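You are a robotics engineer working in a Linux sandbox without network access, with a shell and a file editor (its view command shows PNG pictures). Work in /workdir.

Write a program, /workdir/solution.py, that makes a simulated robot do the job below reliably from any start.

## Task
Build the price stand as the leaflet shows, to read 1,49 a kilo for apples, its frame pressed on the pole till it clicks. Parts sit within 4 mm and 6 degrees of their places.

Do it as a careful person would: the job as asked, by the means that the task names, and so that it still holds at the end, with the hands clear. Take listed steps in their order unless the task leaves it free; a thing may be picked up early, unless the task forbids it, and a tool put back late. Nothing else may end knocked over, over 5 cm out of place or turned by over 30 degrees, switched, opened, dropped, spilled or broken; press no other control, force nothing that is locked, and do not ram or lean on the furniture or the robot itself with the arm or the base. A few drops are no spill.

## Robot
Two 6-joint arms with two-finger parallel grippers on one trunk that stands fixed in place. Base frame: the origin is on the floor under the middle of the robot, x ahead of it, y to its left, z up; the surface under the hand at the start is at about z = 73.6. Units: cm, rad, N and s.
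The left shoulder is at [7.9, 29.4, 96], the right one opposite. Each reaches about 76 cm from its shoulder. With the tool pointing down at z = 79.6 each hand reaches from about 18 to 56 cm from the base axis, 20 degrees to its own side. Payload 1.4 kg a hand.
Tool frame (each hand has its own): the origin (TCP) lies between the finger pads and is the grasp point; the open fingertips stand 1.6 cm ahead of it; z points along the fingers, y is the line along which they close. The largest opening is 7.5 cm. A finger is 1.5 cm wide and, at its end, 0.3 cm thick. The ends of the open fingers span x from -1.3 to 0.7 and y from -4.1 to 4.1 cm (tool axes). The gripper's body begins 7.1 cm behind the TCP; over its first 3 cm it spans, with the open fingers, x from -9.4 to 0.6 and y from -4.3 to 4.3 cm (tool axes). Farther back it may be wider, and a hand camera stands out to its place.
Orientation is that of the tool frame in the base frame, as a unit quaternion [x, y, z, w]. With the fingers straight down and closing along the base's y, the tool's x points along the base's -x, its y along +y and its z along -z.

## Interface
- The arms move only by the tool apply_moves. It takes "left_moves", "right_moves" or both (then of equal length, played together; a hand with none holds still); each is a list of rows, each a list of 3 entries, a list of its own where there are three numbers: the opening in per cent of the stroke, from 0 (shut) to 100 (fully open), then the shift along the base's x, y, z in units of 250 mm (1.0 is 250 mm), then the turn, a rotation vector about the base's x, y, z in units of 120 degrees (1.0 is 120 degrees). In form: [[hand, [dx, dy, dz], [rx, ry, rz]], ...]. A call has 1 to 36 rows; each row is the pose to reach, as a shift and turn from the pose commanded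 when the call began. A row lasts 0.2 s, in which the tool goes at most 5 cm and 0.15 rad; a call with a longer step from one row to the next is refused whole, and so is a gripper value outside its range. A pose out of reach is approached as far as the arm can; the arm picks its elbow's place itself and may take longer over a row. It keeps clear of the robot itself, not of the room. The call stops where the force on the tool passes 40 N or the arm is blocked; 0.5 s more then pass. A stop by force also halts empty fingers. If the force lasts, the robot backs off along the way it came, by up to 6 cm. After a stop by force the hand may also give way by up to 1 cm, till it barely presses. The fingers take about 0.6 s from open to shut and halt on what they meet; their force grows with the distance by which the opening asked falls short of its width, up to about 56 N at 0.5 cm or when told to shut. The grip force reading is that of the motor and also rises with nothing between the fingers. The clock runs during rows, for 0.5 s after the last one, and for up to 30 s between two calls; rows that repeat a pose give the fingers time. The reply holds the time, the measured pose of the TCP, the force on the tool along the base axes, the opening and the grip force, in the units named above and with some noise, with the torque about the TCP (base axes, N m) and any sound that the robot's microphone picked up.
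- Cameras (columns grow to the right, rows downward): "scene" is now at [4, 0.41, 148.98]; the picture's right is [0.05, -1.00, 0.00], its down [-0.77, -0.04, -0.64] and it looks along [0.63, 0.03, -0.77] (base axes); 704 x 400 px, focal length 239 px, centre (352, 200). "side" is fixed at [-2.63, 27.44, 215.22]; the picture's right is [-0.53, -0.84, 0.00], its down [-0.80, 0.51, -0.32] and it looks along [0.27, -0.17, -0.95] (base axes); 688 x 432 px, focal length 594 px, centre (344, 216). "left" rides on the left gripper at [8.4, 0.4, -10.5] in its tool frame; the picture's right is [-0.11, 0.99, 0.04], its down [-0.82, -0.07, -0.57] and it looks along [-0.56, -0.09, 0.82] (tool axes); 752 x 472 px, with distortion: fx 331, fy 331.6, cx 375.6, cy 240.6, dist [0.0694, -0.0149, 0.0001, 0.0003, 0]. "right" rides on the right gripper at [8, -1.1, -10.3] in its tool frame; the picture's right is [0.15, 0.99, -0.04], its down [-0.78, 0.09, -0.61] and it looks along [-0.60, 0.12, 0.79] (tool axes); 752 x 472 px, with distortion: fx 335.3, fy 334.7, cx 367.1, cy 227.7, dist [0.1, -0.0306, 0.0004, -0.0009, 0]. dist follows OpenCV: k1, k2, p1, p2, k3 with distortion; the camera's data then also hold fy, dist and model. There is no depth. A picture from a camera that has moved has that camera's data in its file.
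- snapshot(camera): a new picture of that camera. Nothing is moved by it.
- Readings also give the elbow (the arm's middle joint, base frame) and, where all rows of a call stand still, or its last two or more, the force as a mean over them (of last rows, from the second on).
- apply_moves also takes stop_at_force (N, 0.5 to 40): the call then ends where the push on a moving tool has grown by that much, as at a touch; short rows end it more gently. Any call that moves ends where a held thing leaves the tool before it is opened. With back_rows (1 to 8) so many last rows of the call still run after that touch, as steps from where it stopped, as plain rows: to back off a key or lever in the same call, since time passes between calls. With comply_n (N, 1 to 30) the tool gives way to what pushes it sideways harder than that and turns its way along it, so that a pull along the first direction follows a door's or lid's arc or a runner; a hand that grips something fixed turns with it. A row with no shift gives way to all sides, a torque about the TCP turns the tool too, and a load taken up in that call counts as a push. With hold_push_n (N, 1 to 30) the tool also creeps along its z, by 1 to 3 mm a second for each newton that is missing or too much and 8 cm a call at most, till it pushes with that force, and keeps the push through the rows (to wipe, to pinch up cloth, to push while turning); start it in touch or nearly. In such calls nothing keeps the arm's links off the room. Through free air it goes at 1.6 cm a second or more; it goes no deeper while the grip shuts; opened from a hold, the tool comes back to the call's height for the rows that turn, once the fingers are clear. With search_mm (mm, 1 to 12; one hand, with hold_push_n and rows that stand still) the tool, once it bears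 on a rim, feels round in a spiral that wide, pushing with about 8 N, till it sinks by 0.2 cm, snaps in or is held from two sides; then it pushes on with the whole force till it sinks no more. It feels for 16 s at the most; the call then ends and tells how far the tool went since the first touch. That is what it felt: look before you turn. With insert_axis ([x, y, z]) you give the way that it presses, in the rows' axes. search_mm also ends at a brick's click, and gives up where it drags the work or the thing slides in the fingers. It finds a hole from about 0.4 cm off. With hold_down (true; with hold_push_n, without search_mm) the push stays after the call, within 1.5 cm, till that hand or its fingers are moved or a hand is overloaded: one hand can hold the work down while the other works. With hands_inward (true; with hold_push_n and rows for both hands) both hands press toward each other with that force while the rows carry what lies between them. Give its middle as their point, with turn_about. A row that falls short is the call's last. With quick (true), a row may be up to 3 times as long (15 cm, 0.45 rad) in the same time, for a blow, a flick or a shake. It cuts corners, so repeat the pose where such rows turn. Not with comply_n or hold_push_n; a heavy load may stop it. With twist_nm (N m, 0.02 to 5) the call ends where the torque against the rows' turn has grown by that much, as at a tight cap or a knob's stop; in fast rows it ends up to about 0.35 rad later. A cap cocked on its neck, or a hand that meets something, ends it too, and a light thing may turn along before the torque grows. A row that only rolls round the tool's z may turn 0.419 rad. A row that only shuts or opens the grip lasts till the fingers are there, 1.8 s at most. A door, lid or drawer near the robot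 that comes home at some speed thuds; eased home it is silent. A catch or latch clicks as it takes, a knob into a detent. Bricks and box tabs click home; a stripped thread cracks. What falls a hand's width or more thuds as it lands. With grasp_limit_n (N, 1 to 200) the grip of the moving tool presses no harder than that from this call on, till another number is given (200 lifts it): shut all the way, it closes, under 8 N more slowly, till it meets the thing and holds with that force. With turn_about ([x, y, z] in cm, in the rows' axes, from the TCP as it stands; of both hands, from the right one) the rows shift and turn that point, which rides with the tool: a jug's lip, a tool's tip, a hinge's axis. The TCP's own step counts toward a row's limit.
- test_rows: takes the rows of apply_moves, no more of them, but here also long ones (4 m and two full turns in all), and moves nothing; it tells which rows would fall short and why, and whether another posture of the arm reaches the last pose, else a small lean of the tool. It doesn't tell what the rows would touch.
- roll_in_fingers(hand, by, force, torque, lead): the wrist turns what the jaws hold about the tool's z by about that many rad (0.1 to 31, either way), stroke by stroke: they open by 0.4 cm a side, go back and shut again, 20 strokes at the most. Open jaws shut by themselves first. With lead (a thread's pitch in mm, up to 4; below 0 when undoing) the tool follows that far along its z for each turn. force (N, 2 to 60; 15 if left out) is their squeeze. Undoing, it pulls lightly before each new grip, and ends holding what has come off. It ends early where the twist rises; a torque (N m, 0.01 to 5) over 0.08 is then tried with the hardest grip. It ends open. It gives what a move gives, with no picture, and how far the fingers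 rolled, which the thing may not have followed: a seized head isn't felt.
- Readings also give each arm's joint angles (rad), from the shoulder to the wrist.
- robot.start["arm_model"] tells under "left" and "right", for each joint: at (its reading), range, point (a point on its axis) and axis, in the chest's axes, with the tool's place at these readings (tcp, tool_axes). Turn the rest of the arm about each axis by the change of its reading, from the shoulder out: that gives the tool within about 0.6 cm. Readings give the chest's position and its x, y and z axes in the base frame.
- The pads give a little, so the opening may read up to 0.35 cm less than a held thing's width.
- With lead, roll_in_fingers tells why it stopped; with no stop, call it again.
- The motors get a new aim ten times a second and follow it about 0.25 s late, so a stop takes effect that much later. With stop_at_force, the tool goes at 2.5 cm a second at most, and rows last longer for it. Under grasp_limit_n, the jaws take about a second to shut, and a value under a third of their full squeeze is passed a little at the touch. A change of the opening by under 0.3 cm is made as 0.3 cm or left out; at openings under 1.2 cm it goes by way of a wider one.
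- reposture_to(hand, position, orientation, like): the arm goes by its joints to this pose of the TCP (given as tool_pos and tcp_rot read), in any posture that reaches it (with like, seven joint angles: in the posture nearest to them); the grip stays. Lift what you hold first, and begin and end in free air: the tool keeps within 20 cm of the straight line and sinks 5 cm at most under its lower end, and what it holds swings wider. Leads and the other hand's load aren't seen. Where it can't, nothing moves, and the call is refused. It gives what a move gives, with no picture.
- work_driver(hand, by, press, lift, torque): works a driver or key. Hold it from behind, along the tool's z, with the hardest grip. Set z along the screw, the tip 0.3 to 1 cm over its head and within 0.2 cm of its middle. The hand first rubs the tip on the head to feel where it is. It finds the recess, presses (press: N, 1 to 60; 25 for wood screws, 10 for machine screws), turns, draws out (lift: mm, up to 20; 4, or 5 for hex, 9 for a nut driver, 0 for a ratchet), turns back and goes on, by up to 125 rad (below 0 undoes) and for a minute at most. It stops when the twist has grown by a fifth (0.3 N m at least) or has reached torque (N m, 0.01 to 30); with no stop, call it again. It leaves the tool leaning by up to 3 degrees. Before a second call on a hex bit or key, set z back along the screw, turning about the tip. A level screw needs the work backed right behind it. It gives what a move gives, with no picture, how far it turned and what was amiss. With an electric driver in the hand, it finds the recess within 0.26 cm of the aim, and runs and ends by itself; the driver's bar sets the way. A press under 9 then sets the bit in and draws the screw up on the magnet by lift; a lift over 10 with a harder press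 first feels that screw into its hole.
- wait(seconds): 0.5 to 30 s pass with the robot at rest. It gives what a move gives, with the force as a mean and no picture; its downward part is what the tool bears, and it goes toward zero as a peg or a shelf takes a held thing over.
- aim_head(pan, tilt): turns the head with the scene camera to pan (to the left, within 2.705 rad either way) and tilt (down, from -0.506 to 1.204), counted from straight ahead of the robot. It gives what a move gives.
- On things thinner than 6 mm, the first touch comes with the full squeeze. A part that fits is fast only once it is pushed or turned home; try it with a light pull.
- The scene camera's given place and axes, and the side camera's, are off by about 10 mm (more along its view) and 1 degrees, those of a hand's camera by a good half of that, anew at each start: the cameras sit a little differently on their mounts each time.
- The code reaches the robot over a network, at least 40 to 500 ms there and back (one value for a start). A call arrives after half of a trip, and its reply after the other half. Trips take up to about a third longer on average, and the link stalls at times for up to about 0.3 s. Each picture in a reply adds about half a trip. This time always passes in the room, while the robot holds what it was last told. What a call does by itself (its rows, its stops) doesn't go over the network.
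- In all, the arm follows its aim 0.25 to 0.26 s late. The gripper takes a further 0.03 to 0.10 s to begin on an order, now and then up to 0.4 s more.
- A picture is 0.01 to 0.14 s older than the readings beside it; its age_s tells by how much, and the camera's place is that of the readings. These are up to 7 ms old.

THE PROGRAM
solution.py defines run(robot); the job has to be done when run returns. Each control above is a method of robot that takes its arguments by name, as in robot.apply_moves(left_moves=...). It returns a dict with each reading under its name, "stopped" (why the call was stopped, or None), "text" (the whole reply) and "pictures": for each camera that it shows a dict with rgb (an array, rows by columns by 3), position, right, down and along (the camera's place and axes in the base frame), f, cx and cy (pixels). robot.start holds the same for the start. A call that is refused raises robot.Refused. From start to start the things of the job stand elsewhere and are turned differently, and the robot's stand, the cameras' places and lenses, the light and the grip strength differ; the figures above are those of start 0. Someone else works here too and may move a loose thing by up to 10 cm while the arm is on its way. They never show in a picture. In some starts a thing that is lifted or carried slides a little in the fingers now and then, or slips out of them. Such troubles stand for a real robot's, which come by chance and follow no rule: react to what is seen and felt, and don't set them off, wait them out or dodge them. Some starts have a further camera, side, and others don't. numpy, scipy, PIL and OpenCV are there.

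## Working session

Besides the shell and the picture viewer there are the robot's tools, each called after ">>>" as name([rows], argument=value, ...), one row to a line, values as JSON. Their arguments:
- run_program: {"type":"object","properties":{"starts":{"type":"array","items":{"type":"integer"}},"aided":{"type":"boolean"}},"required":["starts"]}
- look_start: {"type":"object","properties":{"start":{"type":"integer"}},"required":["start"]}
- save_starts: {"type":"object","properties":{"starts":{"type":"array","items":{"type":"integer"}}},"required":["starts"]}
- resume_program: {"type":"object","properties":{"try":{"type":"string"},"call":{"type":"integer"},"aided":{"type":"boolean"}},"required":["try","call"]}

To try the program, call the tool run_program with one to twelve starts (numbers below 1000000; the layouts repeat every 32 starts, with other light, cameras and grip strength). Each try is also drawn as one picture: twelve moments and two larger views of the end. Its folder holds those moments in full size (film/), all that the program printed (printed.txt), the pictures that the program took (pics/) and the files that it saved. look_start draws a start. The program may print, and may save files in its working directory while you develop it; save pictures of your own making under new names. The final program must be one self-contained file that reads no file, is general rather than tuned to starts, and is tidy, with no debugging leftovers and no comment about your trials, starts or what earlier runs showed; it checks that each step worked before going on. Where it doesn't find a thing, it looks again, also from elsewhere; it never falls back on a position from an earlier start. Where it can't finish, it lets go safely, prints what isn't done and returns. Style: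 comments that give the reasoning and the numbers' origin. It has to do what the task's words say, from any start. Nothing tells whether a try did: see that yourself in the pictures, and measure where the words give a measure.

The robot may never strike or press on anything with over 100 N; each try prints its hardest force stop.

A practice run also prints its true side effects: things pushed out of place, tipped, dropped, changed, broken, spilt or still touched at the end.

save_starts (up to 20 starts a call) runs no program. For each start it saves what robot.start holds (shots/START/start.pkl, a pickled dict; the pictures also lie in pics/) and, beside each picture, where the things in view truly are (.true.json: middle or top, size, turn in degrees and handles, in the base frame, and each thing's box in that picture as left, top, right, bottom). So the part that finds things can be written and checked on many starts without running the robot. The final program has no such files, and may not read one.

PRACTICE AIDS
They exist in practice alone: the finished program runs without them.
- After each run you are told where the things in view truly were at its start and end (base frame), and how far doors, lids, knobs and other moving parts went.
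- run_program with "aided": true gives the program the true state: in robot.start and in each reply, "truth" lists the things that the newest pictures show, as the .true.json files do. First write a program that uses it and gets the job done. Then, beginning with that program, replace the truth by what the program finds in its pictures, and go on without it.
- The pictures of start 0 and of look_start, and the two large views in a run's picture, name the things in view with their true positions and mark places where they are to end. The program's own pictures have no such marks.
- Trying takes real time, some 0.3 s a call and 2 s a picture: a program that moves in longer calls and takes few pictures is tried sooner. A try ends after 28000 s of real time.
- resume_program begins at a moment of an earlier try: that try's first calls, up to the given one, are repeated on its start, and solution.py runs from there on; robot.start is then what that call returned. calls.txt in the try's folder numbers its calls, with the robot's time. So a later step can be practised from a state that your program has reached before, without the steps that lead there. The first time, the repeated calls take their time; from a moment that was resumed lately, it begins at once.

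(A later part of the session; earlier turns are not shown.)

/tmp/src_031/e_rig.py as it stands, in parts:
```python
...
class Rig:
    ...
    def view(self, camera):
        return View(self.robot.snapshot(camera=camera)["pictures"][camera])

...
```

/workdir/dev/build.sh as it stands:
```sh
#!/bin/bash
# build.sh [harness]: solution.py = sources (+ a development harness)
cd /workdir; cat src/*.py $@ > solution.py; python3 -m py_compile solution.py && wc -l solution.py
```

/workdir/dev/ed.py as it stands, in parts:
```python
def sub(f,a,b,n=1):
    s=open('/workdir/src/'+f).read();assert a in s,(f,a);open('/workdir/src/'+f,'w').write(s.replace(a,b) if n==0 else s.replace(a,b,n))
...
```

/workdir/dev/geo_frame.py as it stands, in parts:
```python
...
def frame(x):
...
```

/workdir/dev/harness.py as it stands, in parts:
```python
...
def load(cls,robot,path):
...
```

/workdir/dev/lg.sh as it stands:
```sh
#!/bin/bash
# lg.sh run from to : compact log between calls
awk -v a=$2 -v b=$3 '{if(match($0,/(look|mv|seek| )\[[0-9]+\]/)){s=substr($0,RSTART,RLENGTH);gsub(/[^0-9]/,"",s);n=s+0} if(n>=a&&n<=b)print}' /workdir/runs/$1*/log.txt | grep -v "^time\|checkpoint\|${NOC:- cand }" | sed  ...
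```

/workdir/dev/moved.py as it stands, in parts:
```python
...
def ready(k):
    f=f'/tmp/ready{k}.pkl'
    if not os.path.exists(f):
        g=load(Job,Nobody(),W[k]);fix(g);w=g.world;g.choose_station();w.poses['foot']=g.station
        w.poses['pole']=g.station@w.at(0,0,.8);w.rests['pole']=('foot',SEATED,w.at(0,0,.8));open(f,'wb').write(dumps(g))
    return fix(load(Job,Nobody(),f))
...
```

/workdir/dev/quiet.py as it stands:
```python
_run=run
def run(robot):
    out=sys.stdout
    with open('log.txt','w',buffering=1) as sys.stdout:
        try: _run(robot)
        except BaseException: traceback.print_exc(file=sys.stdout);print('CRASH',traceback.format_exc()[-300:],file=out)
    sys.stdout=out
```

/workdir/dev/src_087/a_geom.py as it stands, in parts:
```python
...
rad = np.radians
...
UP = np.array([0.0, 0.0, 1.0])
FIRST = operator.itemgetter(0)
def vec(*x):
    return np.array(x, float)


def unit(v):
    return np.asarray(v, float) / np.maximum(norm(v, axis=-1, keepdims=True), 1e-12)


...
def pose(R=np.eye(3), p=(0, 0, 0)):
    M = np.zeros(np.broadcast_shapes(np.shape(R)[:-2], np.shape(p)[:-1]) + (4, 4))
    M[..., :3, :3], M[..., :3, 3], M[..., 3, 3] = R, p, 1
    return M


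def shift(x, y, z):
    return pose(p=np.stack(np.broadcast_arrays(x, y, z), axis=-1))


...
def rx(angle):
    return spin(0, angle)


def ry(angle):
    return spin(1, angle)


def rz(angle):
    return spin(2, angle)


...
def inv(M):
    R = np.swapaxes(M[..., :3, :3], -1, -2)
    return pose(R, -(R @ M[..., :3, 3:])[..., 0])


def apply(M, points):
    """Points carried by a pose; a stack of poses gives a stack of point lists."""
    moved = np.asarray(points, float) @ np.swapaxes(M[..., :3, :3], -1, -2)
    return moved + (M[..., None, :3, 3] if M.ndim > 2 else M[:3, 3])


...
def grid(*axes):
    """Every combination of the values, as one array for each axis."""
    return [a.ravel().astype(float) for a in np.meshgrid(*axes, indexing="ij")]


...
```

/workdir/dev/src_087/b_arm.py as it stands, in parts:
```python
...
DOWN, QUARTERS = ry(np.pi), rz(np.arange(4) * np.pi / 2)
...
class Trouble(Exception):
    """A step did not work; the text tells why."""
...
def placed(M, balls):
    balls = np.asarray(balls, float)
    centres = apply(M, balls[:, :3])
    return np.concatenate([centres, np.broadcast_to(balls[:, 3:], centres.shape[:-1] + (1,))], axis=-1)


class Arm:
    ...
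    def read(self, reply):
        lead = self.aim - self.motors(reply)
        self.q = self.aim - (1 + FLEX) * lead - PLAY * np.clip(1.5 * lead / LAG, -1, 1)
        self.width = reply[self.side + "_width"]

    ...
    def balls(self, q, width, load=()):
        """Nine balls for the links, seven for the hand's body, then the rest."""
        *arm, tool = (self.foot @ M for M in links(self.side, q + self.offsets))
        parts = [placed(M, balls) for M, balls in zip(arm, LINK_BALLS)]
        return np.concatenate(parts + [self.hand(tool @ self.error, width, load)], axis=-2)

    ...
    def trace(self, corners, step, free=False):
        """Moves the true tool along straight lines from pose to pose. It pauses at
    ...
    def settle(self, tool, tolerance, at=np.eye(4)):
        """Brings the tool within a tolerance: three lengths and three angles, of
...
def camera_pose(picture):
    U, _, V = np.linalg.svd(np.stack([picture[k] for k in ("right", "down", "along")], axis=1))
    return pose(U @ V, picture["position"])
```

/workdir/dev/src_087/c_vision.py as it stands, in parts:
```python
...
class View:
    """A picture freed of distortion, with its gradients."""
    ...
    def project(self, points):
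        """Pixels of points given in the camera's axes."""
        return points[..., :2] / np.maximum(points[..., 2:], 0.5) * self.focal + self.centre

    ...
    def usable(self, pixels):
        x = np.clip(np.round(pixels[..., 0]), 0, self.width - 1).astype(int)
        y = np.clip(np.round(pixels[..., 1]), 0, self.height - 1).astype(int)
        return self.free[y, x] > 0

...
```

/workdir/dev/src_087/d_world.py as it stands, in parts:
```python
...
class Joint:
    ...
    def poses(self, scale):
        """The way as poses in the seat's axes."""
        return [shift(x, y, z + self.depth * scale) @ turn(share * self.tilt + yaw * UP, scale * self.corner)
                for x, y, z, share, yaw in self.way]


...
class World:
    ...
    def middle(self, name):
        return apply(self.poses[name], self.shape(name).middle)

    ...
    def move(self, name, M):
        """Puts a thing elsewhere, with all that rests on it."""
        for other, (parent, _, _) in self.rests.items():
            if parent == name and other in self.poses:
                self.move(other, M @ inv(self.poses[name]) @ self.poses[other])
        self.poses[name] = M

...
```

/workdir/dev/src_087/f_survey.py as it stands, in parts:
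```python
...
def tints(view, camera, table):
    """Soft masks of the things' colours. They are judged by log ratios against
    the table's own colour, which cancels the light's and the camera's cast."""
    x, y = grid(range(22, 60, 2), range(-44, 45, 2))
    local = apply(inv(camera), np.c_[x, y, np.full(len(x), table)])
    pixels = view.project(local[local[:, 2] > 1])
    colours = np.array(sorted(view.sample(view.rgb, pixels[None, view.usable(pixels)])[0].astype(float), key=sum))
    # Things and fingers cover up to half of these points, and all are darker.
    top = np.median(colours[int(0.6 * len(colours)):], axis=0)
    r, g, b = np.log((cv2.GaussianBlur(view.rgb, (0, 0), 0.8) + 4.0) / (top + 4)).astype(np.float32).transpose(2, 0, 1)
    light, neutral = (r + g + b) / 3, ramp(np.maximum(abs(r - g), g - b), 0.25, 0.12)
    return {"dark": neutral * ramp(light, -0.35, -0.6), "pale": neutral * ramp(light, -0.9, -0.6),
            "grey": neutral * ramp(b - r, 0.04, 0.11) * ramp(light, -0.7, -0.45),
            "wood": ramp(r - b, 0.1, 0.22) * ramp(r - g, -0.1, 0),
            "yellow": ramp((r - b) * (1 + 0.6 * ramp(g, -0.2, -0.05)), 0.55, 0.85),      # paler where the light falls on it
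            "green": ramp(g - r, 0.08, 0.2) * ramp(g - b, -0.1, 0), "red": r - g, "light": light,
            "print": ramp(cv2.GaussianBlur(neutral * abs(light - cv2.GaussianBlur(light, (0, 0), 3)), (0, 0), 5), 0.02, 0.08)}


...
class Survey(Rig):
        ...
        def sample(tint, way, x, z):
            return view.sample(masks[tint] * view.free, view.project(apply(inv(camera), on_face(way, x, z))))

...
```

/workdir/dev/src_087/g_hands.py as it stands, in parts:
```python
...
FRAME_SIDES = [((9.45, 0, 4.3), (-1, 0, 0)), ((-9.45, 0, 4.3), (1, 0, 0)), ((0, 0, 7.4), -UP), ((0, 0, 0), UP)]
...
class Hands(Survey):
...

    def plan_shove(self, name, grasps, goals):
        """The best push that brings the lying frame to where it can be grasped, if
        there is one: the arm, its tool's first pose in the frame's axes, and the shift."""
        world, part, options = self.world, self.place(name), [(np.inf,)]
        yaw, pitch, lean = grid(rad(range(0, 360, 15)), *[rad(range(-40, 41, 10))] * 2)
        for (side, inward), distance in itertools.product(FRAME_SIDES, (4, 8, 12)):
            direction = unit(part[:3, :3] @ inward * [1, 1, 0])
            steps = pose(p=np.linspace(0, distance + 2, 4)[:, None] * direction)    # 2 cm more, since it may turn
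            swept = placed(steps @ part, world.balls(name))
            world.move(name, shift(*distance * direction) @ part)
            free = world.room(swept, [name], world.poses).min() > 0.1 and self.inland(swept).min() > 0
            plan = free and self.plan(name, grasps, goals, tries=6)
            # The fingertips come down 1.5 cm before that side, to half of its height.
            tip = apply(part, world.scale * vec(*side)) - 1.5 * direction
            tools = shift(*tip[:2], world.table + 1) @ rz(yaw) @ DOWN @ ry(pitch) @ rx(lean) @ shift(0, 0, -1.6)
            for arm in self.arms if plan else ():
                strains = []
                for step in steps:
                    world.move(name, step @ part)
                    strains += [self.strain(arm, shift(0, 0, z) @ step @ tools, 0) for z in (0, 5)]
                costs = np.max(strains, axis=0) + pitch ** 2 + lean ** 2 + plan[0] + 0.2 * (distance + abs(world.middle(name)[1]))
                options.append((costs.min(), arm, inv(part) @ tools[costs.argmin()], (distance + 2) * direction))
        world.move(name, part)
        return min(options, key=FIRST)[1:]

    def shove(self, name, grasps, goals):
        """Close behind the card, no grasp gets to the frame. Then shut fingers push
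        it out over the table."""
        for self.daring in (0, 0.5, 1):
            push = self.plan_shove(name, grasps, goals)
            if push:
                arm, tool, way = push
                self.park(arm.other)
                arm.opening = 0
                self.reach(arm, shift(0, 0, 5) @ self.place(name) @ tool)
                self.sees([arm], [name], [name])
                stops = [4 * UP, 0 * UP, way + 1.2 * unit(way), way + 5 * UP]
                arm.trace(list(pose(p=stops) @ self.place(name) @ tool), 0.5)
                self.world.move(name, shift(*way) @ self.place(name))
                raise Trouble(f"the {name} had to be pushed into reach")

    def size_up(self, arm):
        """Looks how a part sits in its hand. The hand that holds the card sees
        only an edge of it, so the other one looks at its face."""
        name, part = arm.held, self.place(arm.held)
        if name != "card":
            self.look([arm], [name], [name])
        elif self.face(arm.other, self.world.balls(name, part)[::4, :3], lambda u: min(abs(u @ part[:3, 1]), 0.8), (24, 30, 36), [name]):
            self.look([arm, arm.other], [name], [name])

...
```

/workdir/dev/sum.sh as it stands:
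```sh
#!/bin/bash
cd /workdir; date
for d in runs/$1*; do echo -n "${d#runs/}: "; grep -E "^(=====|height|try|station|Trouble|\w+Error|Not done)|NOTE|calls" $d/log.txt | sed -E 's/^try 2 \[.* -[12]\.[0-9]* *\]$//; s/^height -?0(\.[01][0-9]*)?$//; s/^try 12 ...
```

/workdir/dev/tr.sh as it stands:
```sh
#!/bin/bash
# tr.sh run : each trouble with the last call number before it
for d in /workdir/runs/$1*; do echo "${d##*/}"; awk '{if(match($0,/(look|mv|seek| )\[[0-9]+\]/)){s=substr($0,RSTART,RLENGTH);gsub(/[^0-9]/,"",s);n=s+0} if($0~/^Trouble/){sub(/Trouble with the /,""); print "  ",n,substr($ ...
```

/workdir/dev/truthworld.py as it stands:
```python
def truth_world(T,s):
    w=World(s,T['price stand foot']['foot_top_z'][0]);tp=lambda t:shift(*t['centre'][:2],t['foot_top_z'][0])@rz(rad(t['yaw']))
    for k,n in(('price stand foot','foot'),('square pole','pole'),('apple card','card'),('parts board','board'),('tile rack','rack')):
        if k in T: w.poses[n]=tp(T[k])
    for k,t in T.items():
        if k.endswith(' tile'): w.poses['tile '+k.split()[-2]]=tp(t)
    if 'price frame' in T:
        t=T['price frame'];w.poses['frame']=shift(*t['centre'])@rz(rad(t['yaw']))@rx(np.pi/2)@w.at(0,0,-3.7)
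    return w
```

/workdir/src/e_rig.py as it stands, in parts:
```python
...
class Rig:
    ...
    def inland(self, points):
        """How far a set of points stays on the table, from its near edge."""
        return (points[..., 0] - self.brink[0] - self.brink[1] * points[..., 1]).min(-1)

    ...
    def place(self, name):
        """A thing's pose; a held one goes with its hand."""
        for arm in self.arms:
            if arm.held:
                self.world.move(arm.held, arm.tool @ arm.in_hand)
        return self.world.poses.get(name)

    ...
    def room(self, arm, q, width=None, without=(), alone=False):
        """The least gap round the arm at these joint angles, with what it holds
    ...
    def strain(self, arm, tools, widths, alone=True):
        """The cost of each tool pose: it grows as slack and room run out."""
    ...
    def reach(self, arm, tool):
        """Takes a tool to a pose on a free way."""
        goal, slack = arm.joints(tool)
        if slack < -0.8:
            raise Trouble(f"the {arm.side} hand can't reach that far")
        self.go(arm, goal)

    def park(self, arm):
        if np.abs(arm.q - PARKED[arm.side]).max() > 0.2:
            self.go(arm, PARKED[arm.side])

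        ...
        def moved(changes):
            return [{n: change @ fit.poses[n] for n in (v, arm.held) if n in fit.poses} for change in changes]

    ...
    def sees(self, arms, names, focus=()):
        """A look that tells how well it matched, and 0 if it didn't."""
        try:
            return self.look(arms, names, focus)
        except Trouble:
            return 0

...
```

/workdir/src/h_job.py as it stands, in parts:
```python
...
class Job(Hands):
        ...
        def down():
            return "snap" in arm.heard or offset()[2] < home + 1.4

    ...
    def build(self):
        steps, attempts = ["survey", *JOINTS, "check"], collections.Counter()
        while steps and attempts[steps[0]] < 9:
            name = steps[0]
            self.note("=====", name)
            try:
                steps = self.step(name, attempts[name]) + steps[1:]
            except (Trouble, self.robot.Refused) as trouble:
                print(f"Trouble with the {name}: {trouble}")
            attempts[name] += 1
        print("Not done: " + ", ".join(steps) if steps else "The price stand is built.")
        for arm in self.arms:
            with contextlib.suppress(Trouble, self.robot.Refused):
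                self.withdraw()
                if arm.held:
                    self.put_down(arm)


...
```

```bash
cd /workdir; export OMP_NUM_THREADS=1; python3 - <<'E'
exec(open('/workdir/dev/ed.py').read())
sub('f_survey.py','''    x, y = grid(range(22, 60, 2), range(-44, 45, 2))
    local = apply(inv(camera), np.c_[x, y, np.full(len(x), table)])
    pixels = view.project(local[local[:, 2] > 1])
    colours = np.array(sorted(view.sample(view.rgb, pixels[None, view.usable(pixels)])[0].astype(float), key=sum))
''','''    x, y = grid(range(22, 84, 2), range(-44, 45, 2))
    local = apply(inv(camera), np.c_[x, y, np.full(len(x), table)])
    shown = (local[:, 2] > 1) & view.usable(view.project(local))
    shown &= (x < 60) | (np.cumsum(shown) <= 40)    # the far part, where the leaflet stands, only if need be
    if not shown.any():
        raise Trouble("the picture doesn't show the table")
    colours = np.array(sorted(view.sample(view.rgb, view.project(local[None, shown]))[0].astype(float), key=sum))
''')
sub('h_job.py','''            except (Trouble, self.robot.Refused) as trouble:
''','''            except Exception as trouble:    # also a refused call, or a fit that has nothing to go on
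''')
sub('h_job.py','''contextlib.suppress(Trouble, self.robot.Refused):''','''contextlib.suppress(Trouble, ValueError, self.robot.Refused):''')
E
cat > /tmp/a.py <<'E'
exec(open('/workdir/dev/shv.py').read())
f='/workdir/runs/087_start875/pics/122_left.png';p=json.load(open(f[:-3]+'json'));p['rgb']=cv2.imread(f)[...,::-1]
m=tints(View(p),camera_pose(p),74.0);print({k:round(float(v.mean()),2) for k,v in m.items()})
E
python3 /tmp/a.py; python3 dev/moved2.py "[11]" "(-8,-4,2,4,6)" | sed -E 's/ z\[[^]]*\] x\[[^]]*\]//g' > /tmp/o1 & python3 dev/moved2.py "[12,24,16]" "(7,10)" | sed -E 's/ z\[[^]]*\] x\[[^]]*\]//g' > /tmp/o2; wait; cat /tmp/o1 /tmp/o2
```

```text
{'dark': 0.31, 'pale': 0.74, 'grey': 0.23, 'wood': 0.02, 'yellow': 0.0, 'green': 0.0, 'red': -0.01, 'light': -0.36, 'print': 0.28}
layout 11 [75. 32. 75.]
-8 -6: shove l [-10.  -0.] 3s | -3: shove l [-10.  -0.] 4s | 0: shove l [-10.  -0.] 4s | 3: shove l [10.  0.] 5s | 6: 17l w2.1 L12 v1.0/1.0
-4 -9: 18l! w2.1 L0 v1.0/1.0 | -6: 15l w2.1 L0 v1.0/1.0 | -3: 14l w2.1 L0 v1.0/1.0 | 0: 14l w2.1 L0 v1.0/1.0 | 3: 15l w2.1 L0 v1.0/1.0 | 6: 17l w2.1 L12 v1.0/1.0 | 9: 12l w2.1 L0 v1.0/1.0
2 -9: 14l w2.1 L0 v1.0/1.0 | -6: 13l w2.1 L0 v1.0/1.0 | -3: 13l w2.1 L0 v1.0/1.0 | 0: 13l w2.1 L0 v1.0/1.0 | 3: 13l w2.1 L0 v1.0/1.0 | 6: 13l w2.1 L0 v1.0/1.0 | 9: 14l w2.1 L0 v1.0/1.0
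4 -9: 23l w2.1 L12 v1.0/1.0 | -6: 17l w2.1 L0 v1.0/1.0 | -3: 16l w2.1 L0 v1.0/1.0 | 0: 16l w2.1 L0 v1.0/1.0 | 3: 17l w2.1 L0 v1.0/1.0 | 6: 19l! w2.1 L0 v1.0/1.0 | 9: NONE
6 -6: NONE | -3: NONE | 0: NONE | 3: NONE | 6: NONE
layout 12 [66. 23. 75.]
7 -6: 13l w2.2 L0 v1.0/1.0 | -3: 17l w2.2 L12 v1.0/1.0 | 0: NONE | 3: NONE | 6: shove l [-0. 14.] 1s
10 
layout 24 [66. 22. 74.]
7 
10 
layout 16 [58. 25. 75.]
7 
10 
```

```bash
cd /workdir; export OMP_NUM_THREADS=1; cat > /tmp/a.py <<'E'
exec(open('/workdir/dev/moved.py').read())
for k,shifts in ((11,[(5,0),(6,-4),(7,0),(8,0),(9,0),(10,0),(4,9)]),(12,[(7,0),(7,3),(9,3)])):
  g=ready(k);w=g.world;F=w.poses['frame']
  yaw, pitch, lean = grid(rad(range(0, 360, 15)), *[rad(range(-60, 61, 10))] * 2)
  for d in shifts:
    M=shift(*d,0)@F;w.settle('frame',M);out=[]
    for z in (1,3):
      tip=apply(M,w.scale*vec(0,1.09,z))
      tools=shift(*tip)@shift(0,0,.5)@rz(yaw)@DOWN@ry(pitch)@rx(lean)@shift(0,0,-1.6)
      for g.daring in (0,1):
        c=g.strain(g.left,tools,0);out.append((z,g.daring,int(np.isfinite(c).sum()),tools[c.argmin()][:3,2].round(1)))
    print(k,d,w.middle('frame')[:2].round(1),*out)
E
python3 /tmp/a.py | sed 's/array//g'; grep -n "def press" -A22 src/b_arm.py;  grep -n "def trace" -A22 src/b_arm.py
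```

```text
11 (5, 0) [79.9 32.1] (1, 0, 77, ([ 0.7, -0.2, -0.6])) (1, 1, 100, ([ 0.7, -0.2, -0.6])) (3, 0, 40, ([ 0.8, -0.2, -0.5])) (3, 1, 54, ([ 0.8, -0.2, -0.5]))
11 (6, -4) [80.9 28.1] (1, 0, 60, ([ 0.9,  0. , -0.5])) (1, 1, 78, ([ 0.8, -0.2, -0.5])) (3, 0, 27, ([ 0.8, -0.2, -0.5])) (3, 1, 37, ([ 0.8, -0.2, -0.5]))
11 (7, 0) [81.9 32.1] (1, 0, 39, ([ 0.8, -0.2, -0.5])) (1, 1, 53, ([ 0.8, -0.2, -0.5])) (3, 0, 11, ([ 0.8, -0.2, -0.5])) (3, 1, 18, ([ 0.9, -0.1, -0.5]))
11 (8, 0) [82.9 32.1] (1, 0, 27, ([ 0.8, -0.2, -0.5])) (1, 1, 34, ([ 0.8, -0.2, -0.5])) (3, 0, 0, ([ 0.4,  0.9, -0.3])) (3, 1, 2, ([ 0.9, -0.1, -0.5]))
11 (9, 0) [83.9 32.1] (1, 0, 10, ([ 0.8, -0.2, -0.5])) (1, 1, 18, ([ 0.9, -0.1, -0.5])) (3, 0, 0, ([ 0.4,  0.9, -0.3])) (3, 1, 0, ([ 0.4,  0.9, -0.3]))
11 (10, 0) [84.9 32.1] (1, 0, 0, ([ 0.4,  0.9, -0.3])) (1, 1, 2, ([ 0.9, -0.1, -0.5])) (3, 0, 0, ([ 0.4,  0.9, -0.3])) (3, 1, 0, ([ 0.4,  0.9, -0.3]))
11 (4, 9) [78.9 41.1] (1, 0, 78, ([ 0.8, -0. , -0.6])) (1, 1, 107, ([ 0.8, -0. , -0.6])) (3, 0, 50, ([ 0.8, -0.2, -0.5])) (3, 1, 62, ([ 0.9, -0. , -0.5]))
12 (7, 0) [72.6 22.7] (1, 0, 86, ([ 0.5, -0.1, -0.9])) (1, 1, 126, ([ 0.6, -0. , -0.8])) (3, 0, 112, ([ 0.6, -0. , -0.8])) (3, 1, 143, ([ 0.6, -0.2, -0.8]))
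12 (7, 3) [72.6 25.7] (1, 0, 79, ([ 0.5, -0.1, -0.9])) (1, 1, 112, ([ 0.6, -0.2, -0.8])) (3, 0, 92, ([ 0.6, -0.2, -0.8])) (3, 1, 122, ([ 0.6,  0.2, -0.8]))
12 (9, 3) [74.6 25.7] (1, 0, 94, ([ 0.6, -0.2, -0.8])) (1, 1, 124, ([ 0.6,  0.2, -0.8])) (3, 0, 92, ([ 0.6, -0.2, -0.8])) (3, 1, 128, ([ 0.6, -0.2, -0.8]))
262:    def press(self, force):
263-        """Pushes straight down with that force and lets up again."""
264-        bend, lag = self.bend(self.q, -force), self.lag * friction(self.q)
265-        lead = np.where(np.abs(bend) > STICK, lag[(bend > 0).astype(int), range(6)], lag.mean(0))
266-        self.send([self.q + lead + share * bend for share in (0, 0.25, 0.5, 0.75, 1, 1, 1, 1, 0.5)]
267-                  + [self.q + lag.mean(0)] * 2)
268-
269-    def travel(self, corners):
270-        """Goes straight in joint space from corner to corner, easing in and out."""
271-        path = []
272-        for a, b in zip([self.q] + corners, corners):
273-            poses = forward(self.side, np.linspace(a, b, 9))
274-            distance, angle = apart(poses[:-1], poses[1:])
275-            n = int(np.maximum(distance / 2.5, angle / 0.09).sum()) + 2
276-            path += [a + (b - a) * (1 - np.cos(np.pi * k / n)) / 2 for k in range(1, n + 1)]
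277-        self.follow(path)
278-        if self.doubt > 0.9:
279-            self.error = self.usual
280-
281-    def trace(self, corners, step, free=False):
282-        """Moves the true tool along straight lines from pose to pose. It pauses at
283-        each, since the trailing joints would cut the corner."""
284-        path, slack = self.joints(np.array([M for a, b in zip([self.tool] + corners, corners)
281:    def trace(self, corners, step, free=False):
282-        """Moves the true tool along straight lines from pose to pose. It pauses at
283-        each, since the trailing joints would cut the corner."""
284-        path, slack = self.joints(np.array([M for a, b in zip([self.tool] + corners, corners)
285-                                            for M in [*straight(a, b, step), b, b, b]][:-3]))
286-        if slack[-1] < -0.8:
287-            raise Trouble(f"the {self.side} hand can't reach that far")
288-        self.follow(path, free)
289-
290-    def line(self, *corners, step=1.0):
291-        """Straight moves through free air."""
292-        self.trace(list(corners), step, free=True)
293-
294-    def settle(self, tool, tolerance, at=np.eye(4)):
295-        """Brings the tool within a tolerance: three lengths and three angles, of
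296-        the pose `at` that rides on it. Stuck joints stay put exactly, so each try
297-        moves only the set of joints that promises the least miss, counting 2 mrad
298-        of scatter for every joint that moves."""
299-        for _ in range(5):
300-            back = inv(self.tool @ at)
301-            miss = twist(back @ tool @ at) / tolerance
302-            if norm(miss) < 1:
303-                return
```

```bash
cd /workdir; export OMP_NUM_THREADS=1; cp -r src dev/src_087b; sed -n 190,261p src/b_arm.py; cat dev/x_blind.py; python3 - <<'E'
exec(open('/workdir/dev/ed.py').read())
s=open('/workdir/src/g_hands.py').read()
a=s.index('    def plan_shove(');b=s.index('    def size_up(')
new='''    def plan_shove(self, name, grasps, goals):
        """The best push or drag that brings the lying frame to where it can be grasped, if
        there is one: the arm, its tool's first pose in the frame's axes, the tool's
        way, and the force with which it bears down."""
        world, part, options = self.world, self.place(name), [(np.inf,)]
        yaw, pitch, lean = grid(rad(range(0, 360, 15)), *[rad(range(-60, 61, 10))] * 2)
        for (side, inward), distance in itertools.product(FRAME_SIDES, (4, 8, 12, -4, -7)):
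            inward, drag = unit(part[:3, :3] @ inward * [1, 1, 0]), distance < 0
            way = (distance + 2 * (not drag)) * inward      # 2 cm more for a push, since it may turn
            steps = pose(p=np.linspace(0, way, 4))
            swept = placed(steps @ part, world.balls(name))
            world.move(name, shift(*distance * inward) @ part)
            free = world.room(swept, [name], world.poses).min() > 0.1 and self.inland(swept).min() > 0
            plan = free and self.plan(name, grasps, goals, tries=6)
            # The fingertips come down before that side to half of its height, or else onto its top.
            x, y, _ = apply(part, world.scale * vec(*side)) + (1.2 if drag else -1.5) * inward
            tools = shift(x, y, world.table + 1 + 1.8 * drag) @ rz(yaw) @ DOWN @ ry(pitch) @ rx(lean) @ shift(0, 0, -1.6)
            for arm in self.arms if plan else ():
                strains = []
                for step in steps:
                    world.move(name, step @ part)
                    strains += [self.strain(arm, shift(0, 0, z) @ step @ tools, 0) for z in (0, 5)]
                costs = np.max(strains, axis=0) + pitch ** 2 + lean ** 2
                cost = costs.min() + plan[0] + 10 * drag + 0.2 * (abs(distance) + abs(world.middle(name)[1]))
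                options.append((cost, arm, inv(part) @ tools[costs.argmin()], way + 1.2 * (not drag) * inward, 6 * drag))
        world.move(name, part)
        return min(options, key=FIRST)[1:]

    def shove(self, name, grasps, goals):
        """Close behind the card or far out, no grasp gets to the frame. Then shut
        fingers slide it over the table."""
        for self.daring in (0, 0.5, 1):
            plan = self.plan_shove(name, grasps, goals)
            if plan:
                arm, tool, way, force = plan
                self.park(arm.other)
                arm.opening = 0
                self.reach(arm, shift(0, 0, 5) @ self.place(name) @ tool)
                self.sees([arm], [name], [name])
                for stop, arm.load in ((4 * UP, 0), (0 * UP, 0), (0 * UP, -force), (way, -force), (way, 0), (0.9 * way + 5 * UP, 0)):
                    arm.trace([shift(*stop) @ self.place(name) @ tool], 0.5)
                self.world.move(name, shift(*way) @ self.place(name))
                raise Trouble(f"the {name} had to be slid into reach")

'''
open('/workdir/src/g_hands.py','w').write(s[:a]+new+s[b:])
E
python3 dev/moved2.py "[11]" "(6,8)" & python3 dev/moved2.py "[12]" "(0,7)" > /tmp/o2; wait; cat /tmp/o2
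```

```text
    def send(self, aims):
        """Plays joint aims as rows, split where they would be too long."""
        aims = np.clip(aims, LOWEST + 0.003, HIGHEST - 0.003)
        while len(aims):
            rows = [self.aim]
            for aim in aims:
                distance, angle = apart(forward(self.side, rows[-1]), forward(self.side, aim))
                rows += list(np.linspace(rows[-1], aim, int(max(distance / 4.2, angle / 0.13)) + 2)[1:])
            start, goals = forward(self.side, self.aim), forward(self.side, np.array(rows[1:37]))
            shifts, turns = (goals - start)[:, :3, 3] / 25, twist(goals @ inv(start))[:, 3:] / rad(120)
            moves = [[100 * self.opening / STROKE, s.tolist(), t.tolist()] for s, t in zip(shifts, turns)]
            reply = self.robot.apply_moves(**{self.side + "_moves": moves})
            self.aim, aims = rows[:37][-1], rows[37:]
            self.heard += str(reply.get("heard", ""))
            self.read(reply)
            if reply["stopped"] or "out of reach" in reply["text"] or reply[self.side + "_joint angles"][3] < CRANK:
                short = reply["stopped"] or np.abs(self.aim - self.q).max() > 0.2
                self.reset(reply)
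                self.other.reset(reply)
                if short:
                    raise Trouble(f"the {self.side} arm was stopped ({reply['stopped'] or 'out of reach'})")

    def reset(self, reply):
        """A stop, or a row that falls short, changes the poses from which both
        arms' rows count. So the present pose is commanded outright. An elbow that
        is bent the wrong way only comes back by way of the straight arm."""
        aims = [np.clip(self.motors(reply), LOWEST + 0.01, HIGHEST - 0.01)]
        if reply[self.side + "_joint angles"][3] < CRANK:
            base, shoulder, _, *wrist = aims[0]
            aims = [vec(base, shoulder - 0.1, CRANK + bend, *wrist) for bend in (0, 0.25)]
        for self.aim in aims:
            M = forward(self.side, self.aim)
            with contextlib.suppress(self.robot.Refused):
                reply = self.robot.reposture_to(hand=self.side, position=M[:3, 3].tolist(), like=reply[self.side + "_joint angles"],
                                                orientation=Rotation.from_matrix(M[:3, :3]).as_quat().tolist())
        self.read(reply)

    def bend(self, q, force):
        """How far the aims must lead for the tool to push upward with that force."""
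        levers = (forward(self.side, q + 1e-4 * np.eye(6)) - forward(self.side, q))[:, 2, 3] / 1e-4
        return (1 + FLEX) * force * levers / SPRING

    def skid(self):
        """Which way the held part's lower end slides for each cm that the arm is
        sent on after that has touched down, since the wrist gives most."""
        way = ((self.true(self.q + self.bend(self.q, 0.1)) - self.tool) @ self.in_hand)[:3, 3]
        return way / way[2] - UP

    def follow(self, path, free=True):
        """Takes the joints along a path. Each aim leads by its joint's lag, and a
        joint with next to nothing to do is left stuck. A move through free air
        shows the lags anew."""
        aims, at, way = [], self.q.copy(), np.zeros(6, int)
        lag = self.lag * friction(at)
        lead = np.clip(self.aim - at - self.bend(at, self.load), *(0.7 * lag + 0.3 * lag[::-1]))
        for q in path:
            moves = np.abs(q - at) > 0.75 * STICK
            rising = (q > at).astype(int)
            extra = 0.2 * (2 * rising - 1) * np.abs(self.bend(q, self.load))    # a load adds friction
            lead = np.where(moves, self.lag[rising, range(6)] * friction(q) + extra, lead)
            if not aims:    # take up the slack first, so that all joints start together
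                aims.append(at + 0.8 * lead + self.bend(at, self.load))
            at, way = np.where(moves, q, at), np.where(moves, 2 * rising - 1, way)
            aims.append(at + lead + self.bend(q, self.load))
        self.send(aims + aims[-1:])
        if free and apart(forward(self.side, self.q), forward(self.side, at))[0] > 3:
            raise Trouble(f"the {self.side} arm didn't get where it was sent")
        if free and self.load < 3:
            for j in np.flatnonzero(way):
                self.lag[int(way[j] > 0), j] += 0.25 * np.clip(at[j] - self.q[j], -0.015, 0.015)
            self.lag = np.clip(self.lag, [-1.7 * LAG, 0.4 * LAG], [-0.4 * LAG, 1.7 * LAG])

def run(robot):
    g=load(Job,robot,'/workdir/runs/083_start816/state_before_frame.pkl')
    for a in g.arms: a.reset(robot.start)
    for k in range(1,6):
        try: g.note('=====','frame');g.step('frame',k);break
        except Trouble as t: print('Trouble with the x:',t)
    print('calls',g.robot.n)
layout 11 [75. 32. 75.]
6 -6: shove l [-7. -0.] z[ 0.8  0.1 -0.6] x[ 0.3 -1.   0.2] 3s | -3: shove l [-7. -0.] z[ 0.8 -0.1 -0.6] x[0.3 1.  0.2] 3s | 0: shove l [-7. -0.] z[ 0.8 -0.1 -0.6] x[0.3 1.  0.2] 3s | 3: shove l [-7. -0.] z[ 0.8 -0.1 -0.6] x[0.3 1.  0.2] 3s | 6: shove l [-7. -0.] z[ 0.8 -0.1 -0.6] x[0.3 1.  0.2] 3s
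8 -6: shove l [-4. -0.] z[ 0.9  0.1 -0.5] x[-0.  -1.  -0.2] 3s | -3: shove l [-4. -0.] z[ 0.9  0.1 -0.5] x[-0.  -1.  -0.2] 3s | 0: shove l [-4. -0.] z[ 0.8  0.3 -0.5] x[ 0.3 -1.  -0.2] 3s | 3: shove l [-4. -0.] z[ 0.8  0.3 -0.5] x[ 0.3 -1.  -0.2] 3s | 6: shove l [-4. -0.] z[ 0.8  0.3 -0.5] x[ 0.3 -1.  -0.2] 3s
layout 12 [66. 23. 75.]
0 -9: 12l w2.2 L0 v1.0/1.0 | -6: 12l w2.2 L0 v1.0/0.9 | -3: 13l w2.2 L0 v0.7/0.7 | 0: shove l [  0. -11.] z[ 0.3  0.  -0.9] x[ 0. -1. -0.] 4s | 3: shove l [  0. -15.] z[ 0.3  0.2 -0.9] x[ 0.  -1.  -0.2] 3s | 6: shove l [  0. -15.] z[ 0.3  0.2 -0.9] x[ 0.  -1.  -0.2] 3s | 9: shove l [  0. -15.] z[ 0.3  0.3 -0.9] x[ 0.  -0.9 -0.3] 2s
7 -6: 13l w2.2 L0 v1.0/1.0 | -3: 17l w2.2 L12 v1.0/1.0 | 0: NONE | 3: NONE | 6: shove l [-0. 15.] z[ 0.6 -0.1 -0.8] x[ 0.   1.  -0.2] 2s
```

```bash
cd /workdir; dev/build.sh dev/harness.py dev/quiet.py
```

```text
2618 solution.py
```

>>> run_program(starts=[875,1068])

```text
start 875: the program ran to its end; ended at 1006 s after 364 calls; force stops 0; side effects: none; picture: runs/088_start875/film.png
truly, at the start (base frame, cm): price stand foot middle [51.1, 1.1, 75.6], turned 175.0 degrees; square pole middle [45.7, 14.6, 79.2], turned -81.0 degrees; figure one tile middle [40.0, -31.7, 77.9], turned -78.0 degrees; figure four tile middle [47.6, -30.1, 77.9], turned -78.0 degrees; figure nine tile middle [44.7, -16.5, 77.9], turned -78.0 degrees; kilo tile middle [38.1, -16.8, 77.9], turned -72.0 degrees; apple card middle [49.9, 28.4, 81.1], turned -89.0 degrees; price frame middle [73.9, 31.8, 75.2], turned 93.0 degrees; figure seven tile middle [38.6, -24.9, 77.9], turned -78.0 degrees; figure six tile middle [46.2, -23.3, 77.9], turned -78.0 degrees; tile rack middle [42.5, -24.0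, 75.5], turned -78.0 degrees; parts board middle [45.6, 25.5, 75.7], turned -89.0 degrees
truly, at the end (base frame, cm): price stand foot middle [29.9, 0.8, 75.6], turned -25.0 degrees; figure one tile middle [23.7, 3.2, 87.1], turned -26.0 degrees; figure four tile middle [27.6, 1.3, 87.1], turned -26.0 degrees; figure nine tile middle [31.6, -0.6, 87.1], turned -26.0 degrees; kilo tile middle [35.6, -2.5, 87.1], turned 154.0 degrees; apple card middle [30.0, 1.0, 90.4], turned -26.0 degrees; price frame middle [29.9, 0.8, 85.2], turned -26.0 degrees; figure seven tile middle [38.7, -24.9, 77.9], turned -78.0 degrees; parts board middle [45.6, 25.5, 75.7], turned -89.0 degrees

start 1068: the program ran to its end; ended at 927 s after 382 calls; force stops 0; side effects: none; picture: runs/088_start1068/film.png
truly, at the start (base frame, cm): price stand foot middle [45.6, -2.8, 75.2], turned -3.0 degrees; square pole middle [51.3, 16.9, 78.9], turned -84.0 degrees; figure one tile middle [52.9, -36.3, 77.5], turned -79.0 degrees; figure four tile middle [60.9, -34.7, 77.5], turned -79.0 degrees; figure nine tile middle [50.1, -21.9, 77.5], turned -79.0 degrees; kilo tile middle [58.4, -20.3, 77.5], turned -79.0 degrees; apple card middle [56.1, 31.4, 80.9], turned -91.0 degrees; price frame middle [65.5, 22.9, 74.7], turned 92.0 degrees; parts board middle [51.5, 28.4, 75.3], turned -91.0 degrees; figure seven tile middle [51.5, -29.1, 77.5], turned -79.0 degrees
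truly, at the end (base frame, cm): price stand foot middle [33.0, -1.6, 75.2], turned 84.0 degrees; square pole middle [33.0, -1.6, 78.7], turned 174.0 degrees; figure one tile middle [25.9, -1.4, 87.3], turned -6.0 degrees; figure four tile middle [30.6, -1.8, 87.3], turned -6.0 degrees; figure nine tile middle [35.3, -2.3, 87.3], turned -6.0 degrees; kilo tile middle [39.9, -2.8, 87.3], turned -6.0 degrees; apple card middle [33.1, -1.3, 90.7], turned -6.0 degrees; price frame middle [33.0, -1.6, 85.3], turned -6.0 degrees; figure seven tile middle [51.6, -28.9, 77.5], turned -80.0 degrees; parts board middle [51.5, 28.4, 75.3], turned -91.0 degrees
```

```bash
cd /workdir; dev/sum.sh 088; dev/tr.sh 088; grep -n "figure\|Check\|built\|=====" runs/088_start875/log.txt | cut -c1-100
```

```text
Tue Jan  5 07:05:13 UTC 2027
088_start1068: |su |fo |po |fr ! the frame had to be slid into reach |fr ! the frame didn't come up as it should |fr try 2 [-0.22 0.85 0.04] |on |fo |ni |ki |ca |ch time 1047 calls 382 
088_start875: |su |fo  [24] SLIP |fo |po |fr |on |fo |ni |ki ! the tile kilo can't be seen where expected |ki |ca |ch time 1154 calls 364 
088_start1068
   79 frame: the frame had to be slid into reach
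   103 frame: the frame didn't come up as it should
088_start875
   24 foot: the left arm was stopped (stopped in row 21 (left hand): the hel
   253 tile kilo: the tile kilo can't be seen where expected
1:===== survey
155: figure card left apples
156: figure tile 1 right kilo
157: figure tile 2 right seven
158: figure tile 3 right one
159: figure tile 4 right nine
160: figure tile 5 right six
161: figure tile 6 right four
162:===== foot
179:===== foot
225:===== pole
258:===== frame
311:===== tile one
345:===== tile four
381:===== tile nine
416:===== tile kilo
423:===== tile kilo
487: figure tile kilo right None
507: figure tile kilo right None
527: figure tile kilo right back
538: figure tile kilo right None
573:===== card
608:===== check
617: figure tile one right one
620: figure tile four right four
623: figure tile nine right nine
626: figure tile kilo right None
629: figure card right apples
630:The price stand is built.
```

```bash
cd /workdir; NOC=zzzz dev/lg.sh 088_start875 250 300 170 | grep -v "cand \(foot\|board\|rack\)" | head -110; ls runs/088_start875 | grep -E "k2[5-9]|k3[56]" | tr '\n' ' '; cat dev/ks2.py
```

```text
 look[250] r+l S[0.7] foot:0.98/0.8 pole:0.00/0.5 frame:0.77/0.7 one:0.24/0.8 nine:0.94/0.6 four:0.95/0.7 dr[0.0 0.0 -0.0 0.0 0.0 -0.1] dl[0. -0.0 0.0 -0.0 0.0 0.0] d_til
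height 0.02
===== tile kilo
 mv[251] l travel 40.3 miss [-0.0 -0.1 -0.0] F [0.5, -0.4, -1.5]
 mv[252] r travel 19.0 miss [0.0 0.0 0.0] F [3.2, 1.7, -0.4]
 look[253] r S[0.43, 0.4] rack:0.7 kilo:0.3 seven:0.9 six:0.8 dr[0. 0. 0. 0. 0. 0.] d_tile kilo[0. 0. 0. 0. 0. 0.]
Trouble with the tile kilo: the tile kilo can't be seen where expected
===== tile kilo
 mv[254] r travel 41.6 miss [-0.0 0.0 -0.2] F [0.6, -0.1, -1.1]
 seek[256] foot scene True 1.0s table
 seek[256] board scene True 0.7s table
 seek[256] rack scene True 1.1s table
 cand tile kilo [42.5 -15.6 75.3] yaw -87 up 1.0 col 0.5 edge 0.42
 cand tile kilo [43.2 -14.6 75.3] yaw -90 up 1.0 col 0.3 edge 0.44
 cand tile kilo [39.1 -13.1 75.2] yaw -169 up 1.0 col 0.1 edge 0.41
 cand tile kilo [38.0 -17.2 75.4] yaw -73 up -0.0 col 0.8 edge 0.86
 cand tile kilo [43.3 -15.6 75.4] yaw -73 up 0.0 col 0.8 edge 0.87
 cand tile kilo [38.6 -18.1 75.4] yaw -51 up 0.0 col 0.8 edge 0.44
 cand tile kilo [37.8 -17.7 75.2] yaw -58 up 0.4 col 0.8 edge 0.75
 cand tile kilo [41.6 -18.0 75.6] yaw 21 up 0.4 col 0.8 edge 0.59
 cand tile kilo [37.3 -16.5 75.4] yaw -75 up 0.4 col 0.7 edge 0.66
 cand tile kilo [42.8 -15.5 76.2] yaw -73 up 0.0 col 0.8 edge 0.62
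 cand tile kilo [42.6 -14.2 76.4] yaw -55 up -0.0 col 0.8 edge 0.46
 cand tile kilo [43.1 -16.2 76.2] yaw -91 up 0.0 col 0.8 edge 0.42
 cand tile kilo [39.3 -18.1 77.0] yaw 113 up -0.0 col 0.7 edge 0.25
 cand tile kilo [42.7 -12.8 77.7] yaw -117 up 0.1 col 0.5 edge 0.38
 cand tile kilo [38.0 -13.8 76.0] yaw 33 up -0.0 col 0.5 edge 0.53
 cand tile kilo [37.3 -17.3 75.1] yaw -72 up 1.0 col 0.4 edge 0.48
 seek[256] tile kilo scene True 0.7s rack
 mv[257] r travel 43.2 miss [-0.4 -0.1 0.2] F [-3.3, -1.5, 0.2]
 look[258] r S[0.6] foot:0.9 board:0.0 rack:0.6 dr[-0.1 0.0 0.4 0.1 -0.7 0.2]
 cand tile kilo [42.8 -15.6 75.2] yaw -76 up 1.0 col 0.4 edge 0.58
 cand tile kilo [37.5 -17.3 75.3] yaw -78 up 1.0 col 0.4 edge 0.82
 cand tile kilo [37.5 -17.5 75.2] yaw -76 up 1.0 col 0.4 edge 0.66
 cand tile kilo [37.7 -16.6 75.6] yaw -79 up 0.0 col 0.9 edge 0.66
 cand tile kilo [43.2 -15.5 75.5] yaw 103 up 0.1 col 0.9 edge 0.61
 cand tile kilo [37.7 -16.6 75.5] yaw -79 up 0.0 col 0.9 edge 0.68
 cand tile kilo [43.3 -15.5 75.3] yaw -78 up 0.3 col 1.0 edge 0.94
 cand tile kilo [37.4 -16.8 75.5] yaw -77 up 0.4 col 0.8 edge 0.59
 cand tile kilo [40.6 -19.4 75.8] yaw 11 up 0.4 col 0.8 edge 0.37
 cand tile kilo [43.7 -15.3 76.9] yaw 101 up -0.0 col 0.8 edge 0.44
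 cand tile kilo [38.0 -16.6 78.1] yaw -77 up 0.0 col 0.8 edge 0.45
 cand tile kilo [42.6 -15.2 76.9] yaw 120 up -0.0 col 0.7 edge 0.28
 cand tile kilo [38.1 -18.2 77.6] yaw -116 up 0.0 col 0.7 edge 0.33
 cand tile kilo [42.1 -14.0 77.7] yaw -85 up -0.0 col 0.7 edge 0.31
 cand tile kilo [38.5 -14.6 77.4] yaw 83 up 0.0 col 0.7 edge 0.12
 cand tile kilo [37.7 -16.7 75.7] yaw -77 up 0.0 col 0.9 edge 0.60
 seek[258] tile kilo right True 0.7s rack
 figure tile kilo right None
 mv[259] r travel 6.7 miss [-0.0 0.0 -0.0] F [3.4, -1.6, -0.9]
 look[260] r S[0.7] foot:0.0 board:0.0 rack:0.7 dr[-0.1 -0.0 0.1 -0.5 0.1 -0.3]
 cand tile kilo [42.1 -17.2 75.2] yaw -123 up 1.0 col 0.6 edge 0.25
 cand tile kilo [41.0 -15.8 75.2] yaw 5 up 1.0 col 0.6 edge 0.35
 cand tile kilo [41.4 -18.9 75.2] yaw -171 up 1.0 col 0.3 edge 0.79
 cand tile kilo [37.7 -16.1 75.6] yaw -84 up -0.0 col 1.0 edge 0.55
 cand tile kilo [43.4 -15.6 75.6] yaw -83 up 0.0 col 1.0 edge 0.58
 cand tile kilo [43.4 -15.0 75.5] yaw -69 up 0.0 col 0.9 edge 0.33
 cand tile kilo [43.2 -15.4 75.0] yaw -77 up 0.3 col 1.0 edge 0.79
 cand tile kilo [38.0 -16.2 75.5] yaw -85 up 0.4 col 0.9 edge 0.42
 cand tile kilo [37.6 -16.1 75.6] yaw -95 up 0.4 col 0.8 edge 0.45
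 cand tile kilo [38.0 -16.3 76.2] yaw -85 up -0.0 col 0.9 edge 0.61
 cand tile kilo [43.8 -15.9 76.7] yaw -77 up 0.0 col 0.7 edge 0.39
 cand tile kilo [38.0 -16.2 76.] yaw -84 up 0.0 col 0.9 edge 0.56
 cand tile kilo [38.0 -15.3 76.7] yaw -175 up -0.0 col 0.7 edge 0.48
 cand tile kilo [43.0 -15.1 77.4] yaw -178 up -0.1 col 0.7 edge 0.56
 cand tile kilo [44.0 -16.4 76.3] yaw 80 up -0.0 col 0.5 edge 0.30
 cand tile kilo [43.3 -15.4 75.0] yaw -78 up 0.3 col 0.9 edge 0.84
 seek[260] tile kilo right True 0.8s rack
 figure tile kilo right None
 mv[261] r travel 6.1 miss [0.1 0.0 0.0] F [-4.6, -0.9, 0.9]
 look[262] r S[0.7] foot:0.0 board:0.0 rack:0.7 dr[-0.1 0.0 0.3 -0.4 -0.3 0.0]
 cand tile kilo [39.1 -16.3 75.3] yaw -78 up 1.0 col 0.7 edge 0.42
 cand tile kilo [43.9 -15.1 75.2] yaw -63 up 1.0 col 0.4 edge 0.57
 cand tile kilo [40.9 -13.8 75.2] yaw 1 up 1.0 col 0.4 edge 0.20
 cand tile kilo [37.8 -17.2 75.7] yaw -71 up 0.0 col 0.9 edge 0.49
 cand tile kilo [43.1 -15.5 75.4] yaw -71 up 0.0 col 0.9 edge 0.99
 cand tile kilo [43.3 -15.4 75.7] yaw -76 up 0.0 col 0.9 edge 0.73
 cand tile kilo [43.3 -15.5 75.2] yaw -78 up 0.3 col 1.0 edge 0.96
 cand tile kilo [38.6 -16.7 75.6] yaw -72 up 0.4 col 0.8 edge 0.46
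 cand tile kilo [38.4 -16.7 75.9] yaw -72 up 0.3 col 0.8 edge 0.45
 cand tile kilo [43.3 -15.3 76.4] yaw -76 up -0.0 col 0.9 edge 0.58
 cand tile kilo [43.3 -15.3 76.2] yaw -75 up 0.0 col 0.9 edge 0.56
 cand tile kilo [43.3 -15.0 76.8] yaw -73 up -0.1 col 0.9 edge 0.52
 cand tile kilo [38.3 -18.2 76.3] yaw 27 up -0.0 col 0.7 edge 0.57
 cand tile kilo [43.6 -16.4 76.1] yaw 177 up 0.0 col 0.7 edge 0.60
 cand tile kilo [37.9 -14.6 77.7] yaw -25 up 0.0 col 0.7 edge 0.21
 cand tile kilo [43.2 -15.3 75.6] yaw -78 up 0.4 col 1.0 edge 0.81
 seek[262] tile kilo right True 0.8s rack
 figure tile kilo right back
 mv[263] r travel 2.9 miss [-0.0 -0.0 -0.0] F [2.9, 0.4, -1.4]
 look[264] r S[0.7] rack:0.7 kilo:0.8 seven:0.7 six:0.7 dr[-0.0 0.0 0.1 0.3 -0.4 -0.0] d_tile kilo[0.0 -0.0 0.1 -0.4 0.1 -0.7]
 mv[265] r trace 2.4 miss [-0.0 -0.0 -0.0] F [0.1, -1.0, 1.3]
 look[266] r S[0.7] rack:0.7 kilo:0.9 seven:0.7 six:0.9 dr[0.0 -0.0 0.1 -0.0 0.0 0.0] d_tile kilo[0.0 0.0 0.1 0.0 0.0 -0.2]
 mv[267] r trace 2.3 miss [-0.0 0.0 -0.1] F [-1.0, 0.1, 0.9]
 look[268] r S[0.7] rack:0.7 kilo:0.9 seven:0.7 six:0.8 dr[0.0 -0.0 -0.0 0. 0.1 0.0] d_tile kilo[0.0 0.0 0.0 -0.0 -0.0 -0.1]
 mv[269] r trace 1.0 miss [-0.2 0.0 -0.2] F [-0.6, -0.4, 1.3]
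 mv[271] r grip 0.0 miss [0.0 -0.0 0.0] F [1.0, 0.6, 1.5] w3.77
 mv[273] r trace 6.5 miss [0.1 0.0 0.1] F [0.0, -1.0, -1.3]
 look[274] r S[0.7] kilo:0.9 rack:0.7 seven:0.7 six:0.7 dr[-0.0 0.0 -0.1 -0.0 -0.2 -0.1] d_tile kilo[0.0 0.0 0.0 0.0 -0.3 0.1]
 figure tile kilo right None
 mv[275] r travel 17.9 miss [0.0 0. -0.0] F [2.9, 0.8, 0.7]
 look[276] r S[0.7] kilo:0.8 dr[0. 0. -0. -0. 0. 0.] d_tile kilo[-0.0 -0.0 0.0 -0.2 0.1 0.0]
 mv[278] l travel 52.8 miss [0.0 0.0 0.0] F [2.7, -1.5, 1.2]
 look[280] l+r S[0.8] kilo:0.85/0.8 dl[0.1 0.0 -0.0 -0.0 0.2 0.2] dr[-0. 0.0 -0.1 -0.2 -0.2 0.0] d_tile kilo[0.0 0.1 -0.1 -0.0 0.1 0.2]
 mv[281] l trace 2.7 miss [-0.0 -0.0 0.1] F [0.3, 0.2, 1.2]
 look[283] l+r S[0.8] kilo:0.89/0.8 dl[0.0 0.0 -0.0 -0.1 -0.0 -0.1] dr[-0.0 0.0 -0.0 0.0 -0.1 -0.0] d_tile kilo[0.0 0.0 -0.0 0.0 -0.1 -0.1]
 mv[284] l trace 3.6 miss [-0.0 0.1 -0.0] F [-1.3, 2.0, -0.6]
 look[286] l+r S[0.8] kilo:0.90/0.8 dl[0.0 0. -0.0 0.0 -0.0 0.0] dr[0.0 0. -0.0 -0.0 -0. -0.0] d_tile kilo[-0. 0.0 -0.0 0.0 0.0 -0.0]
 mv[287] l settle 0.2 miss [-0.0 -0.0 0.1] F [-1.0, 2.6, 1.3] w5.64
 mv[288] l settle 0.1 miss [-0.0 -0.0 0.0] F [-0.2, 0.4, -0.7] w5.64
k250l.jpg k250r.jpg k253r.jpg k256ss.jpg k258r.jpg k258sr.jpg k260r.jpg k260sr.jpg k262r.jpg k262sr.jpg k264r.jpg k266r.jpg k268r.jpg k274r.jpg k276r.jpg k280l.jpg k280r.jpg k283l.jpg k283r.jpg k286l.jpg k286r.jpg k296l.jpg k354l.jpg k354r.jpg k359r.jpg k360r.jpg k361r.jpg k362r.jpg k363r.jpg # ks2.py height run:from-to[:filter] ... : sheet of the debug drawings
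import sys,glob,cv2,numpy as np
exec(open('/workdir/dev/bundle.py').read())
h=int(sys.argv[1]);ims=[]
for a in sys.argv[2:]:
    run,rg,*flt=a.split(':');r,s=run.split('/');d=f'/workdir/runs/{r}_start{s}';lo,hi=map(int,(rg.split('-')*2)[:2])
    for f in sorted(glob.glob(f'{d}/k*.jpg')):
        b=f.split('/')[-1][1:-4]
        if lo<=int(b[:3])<=hi and (not flt or (b[3]=='s')==(flt[0]=='s')):
            im=cv2.imread(f)[...,::-1];k=min(h/im.shape[0],1.5*h/im.shape[1],1.5);im=cv2.resize(im,None,fx=k,fy=k,interpolation=cv2.INTER_AREA).copy()
            cv2.putText(im,s+':'+b,(2,14),0,.5,(255,0,255),2);ims.append(im)
sheet(ims,'/workdir/pics/m.png',1800)
```

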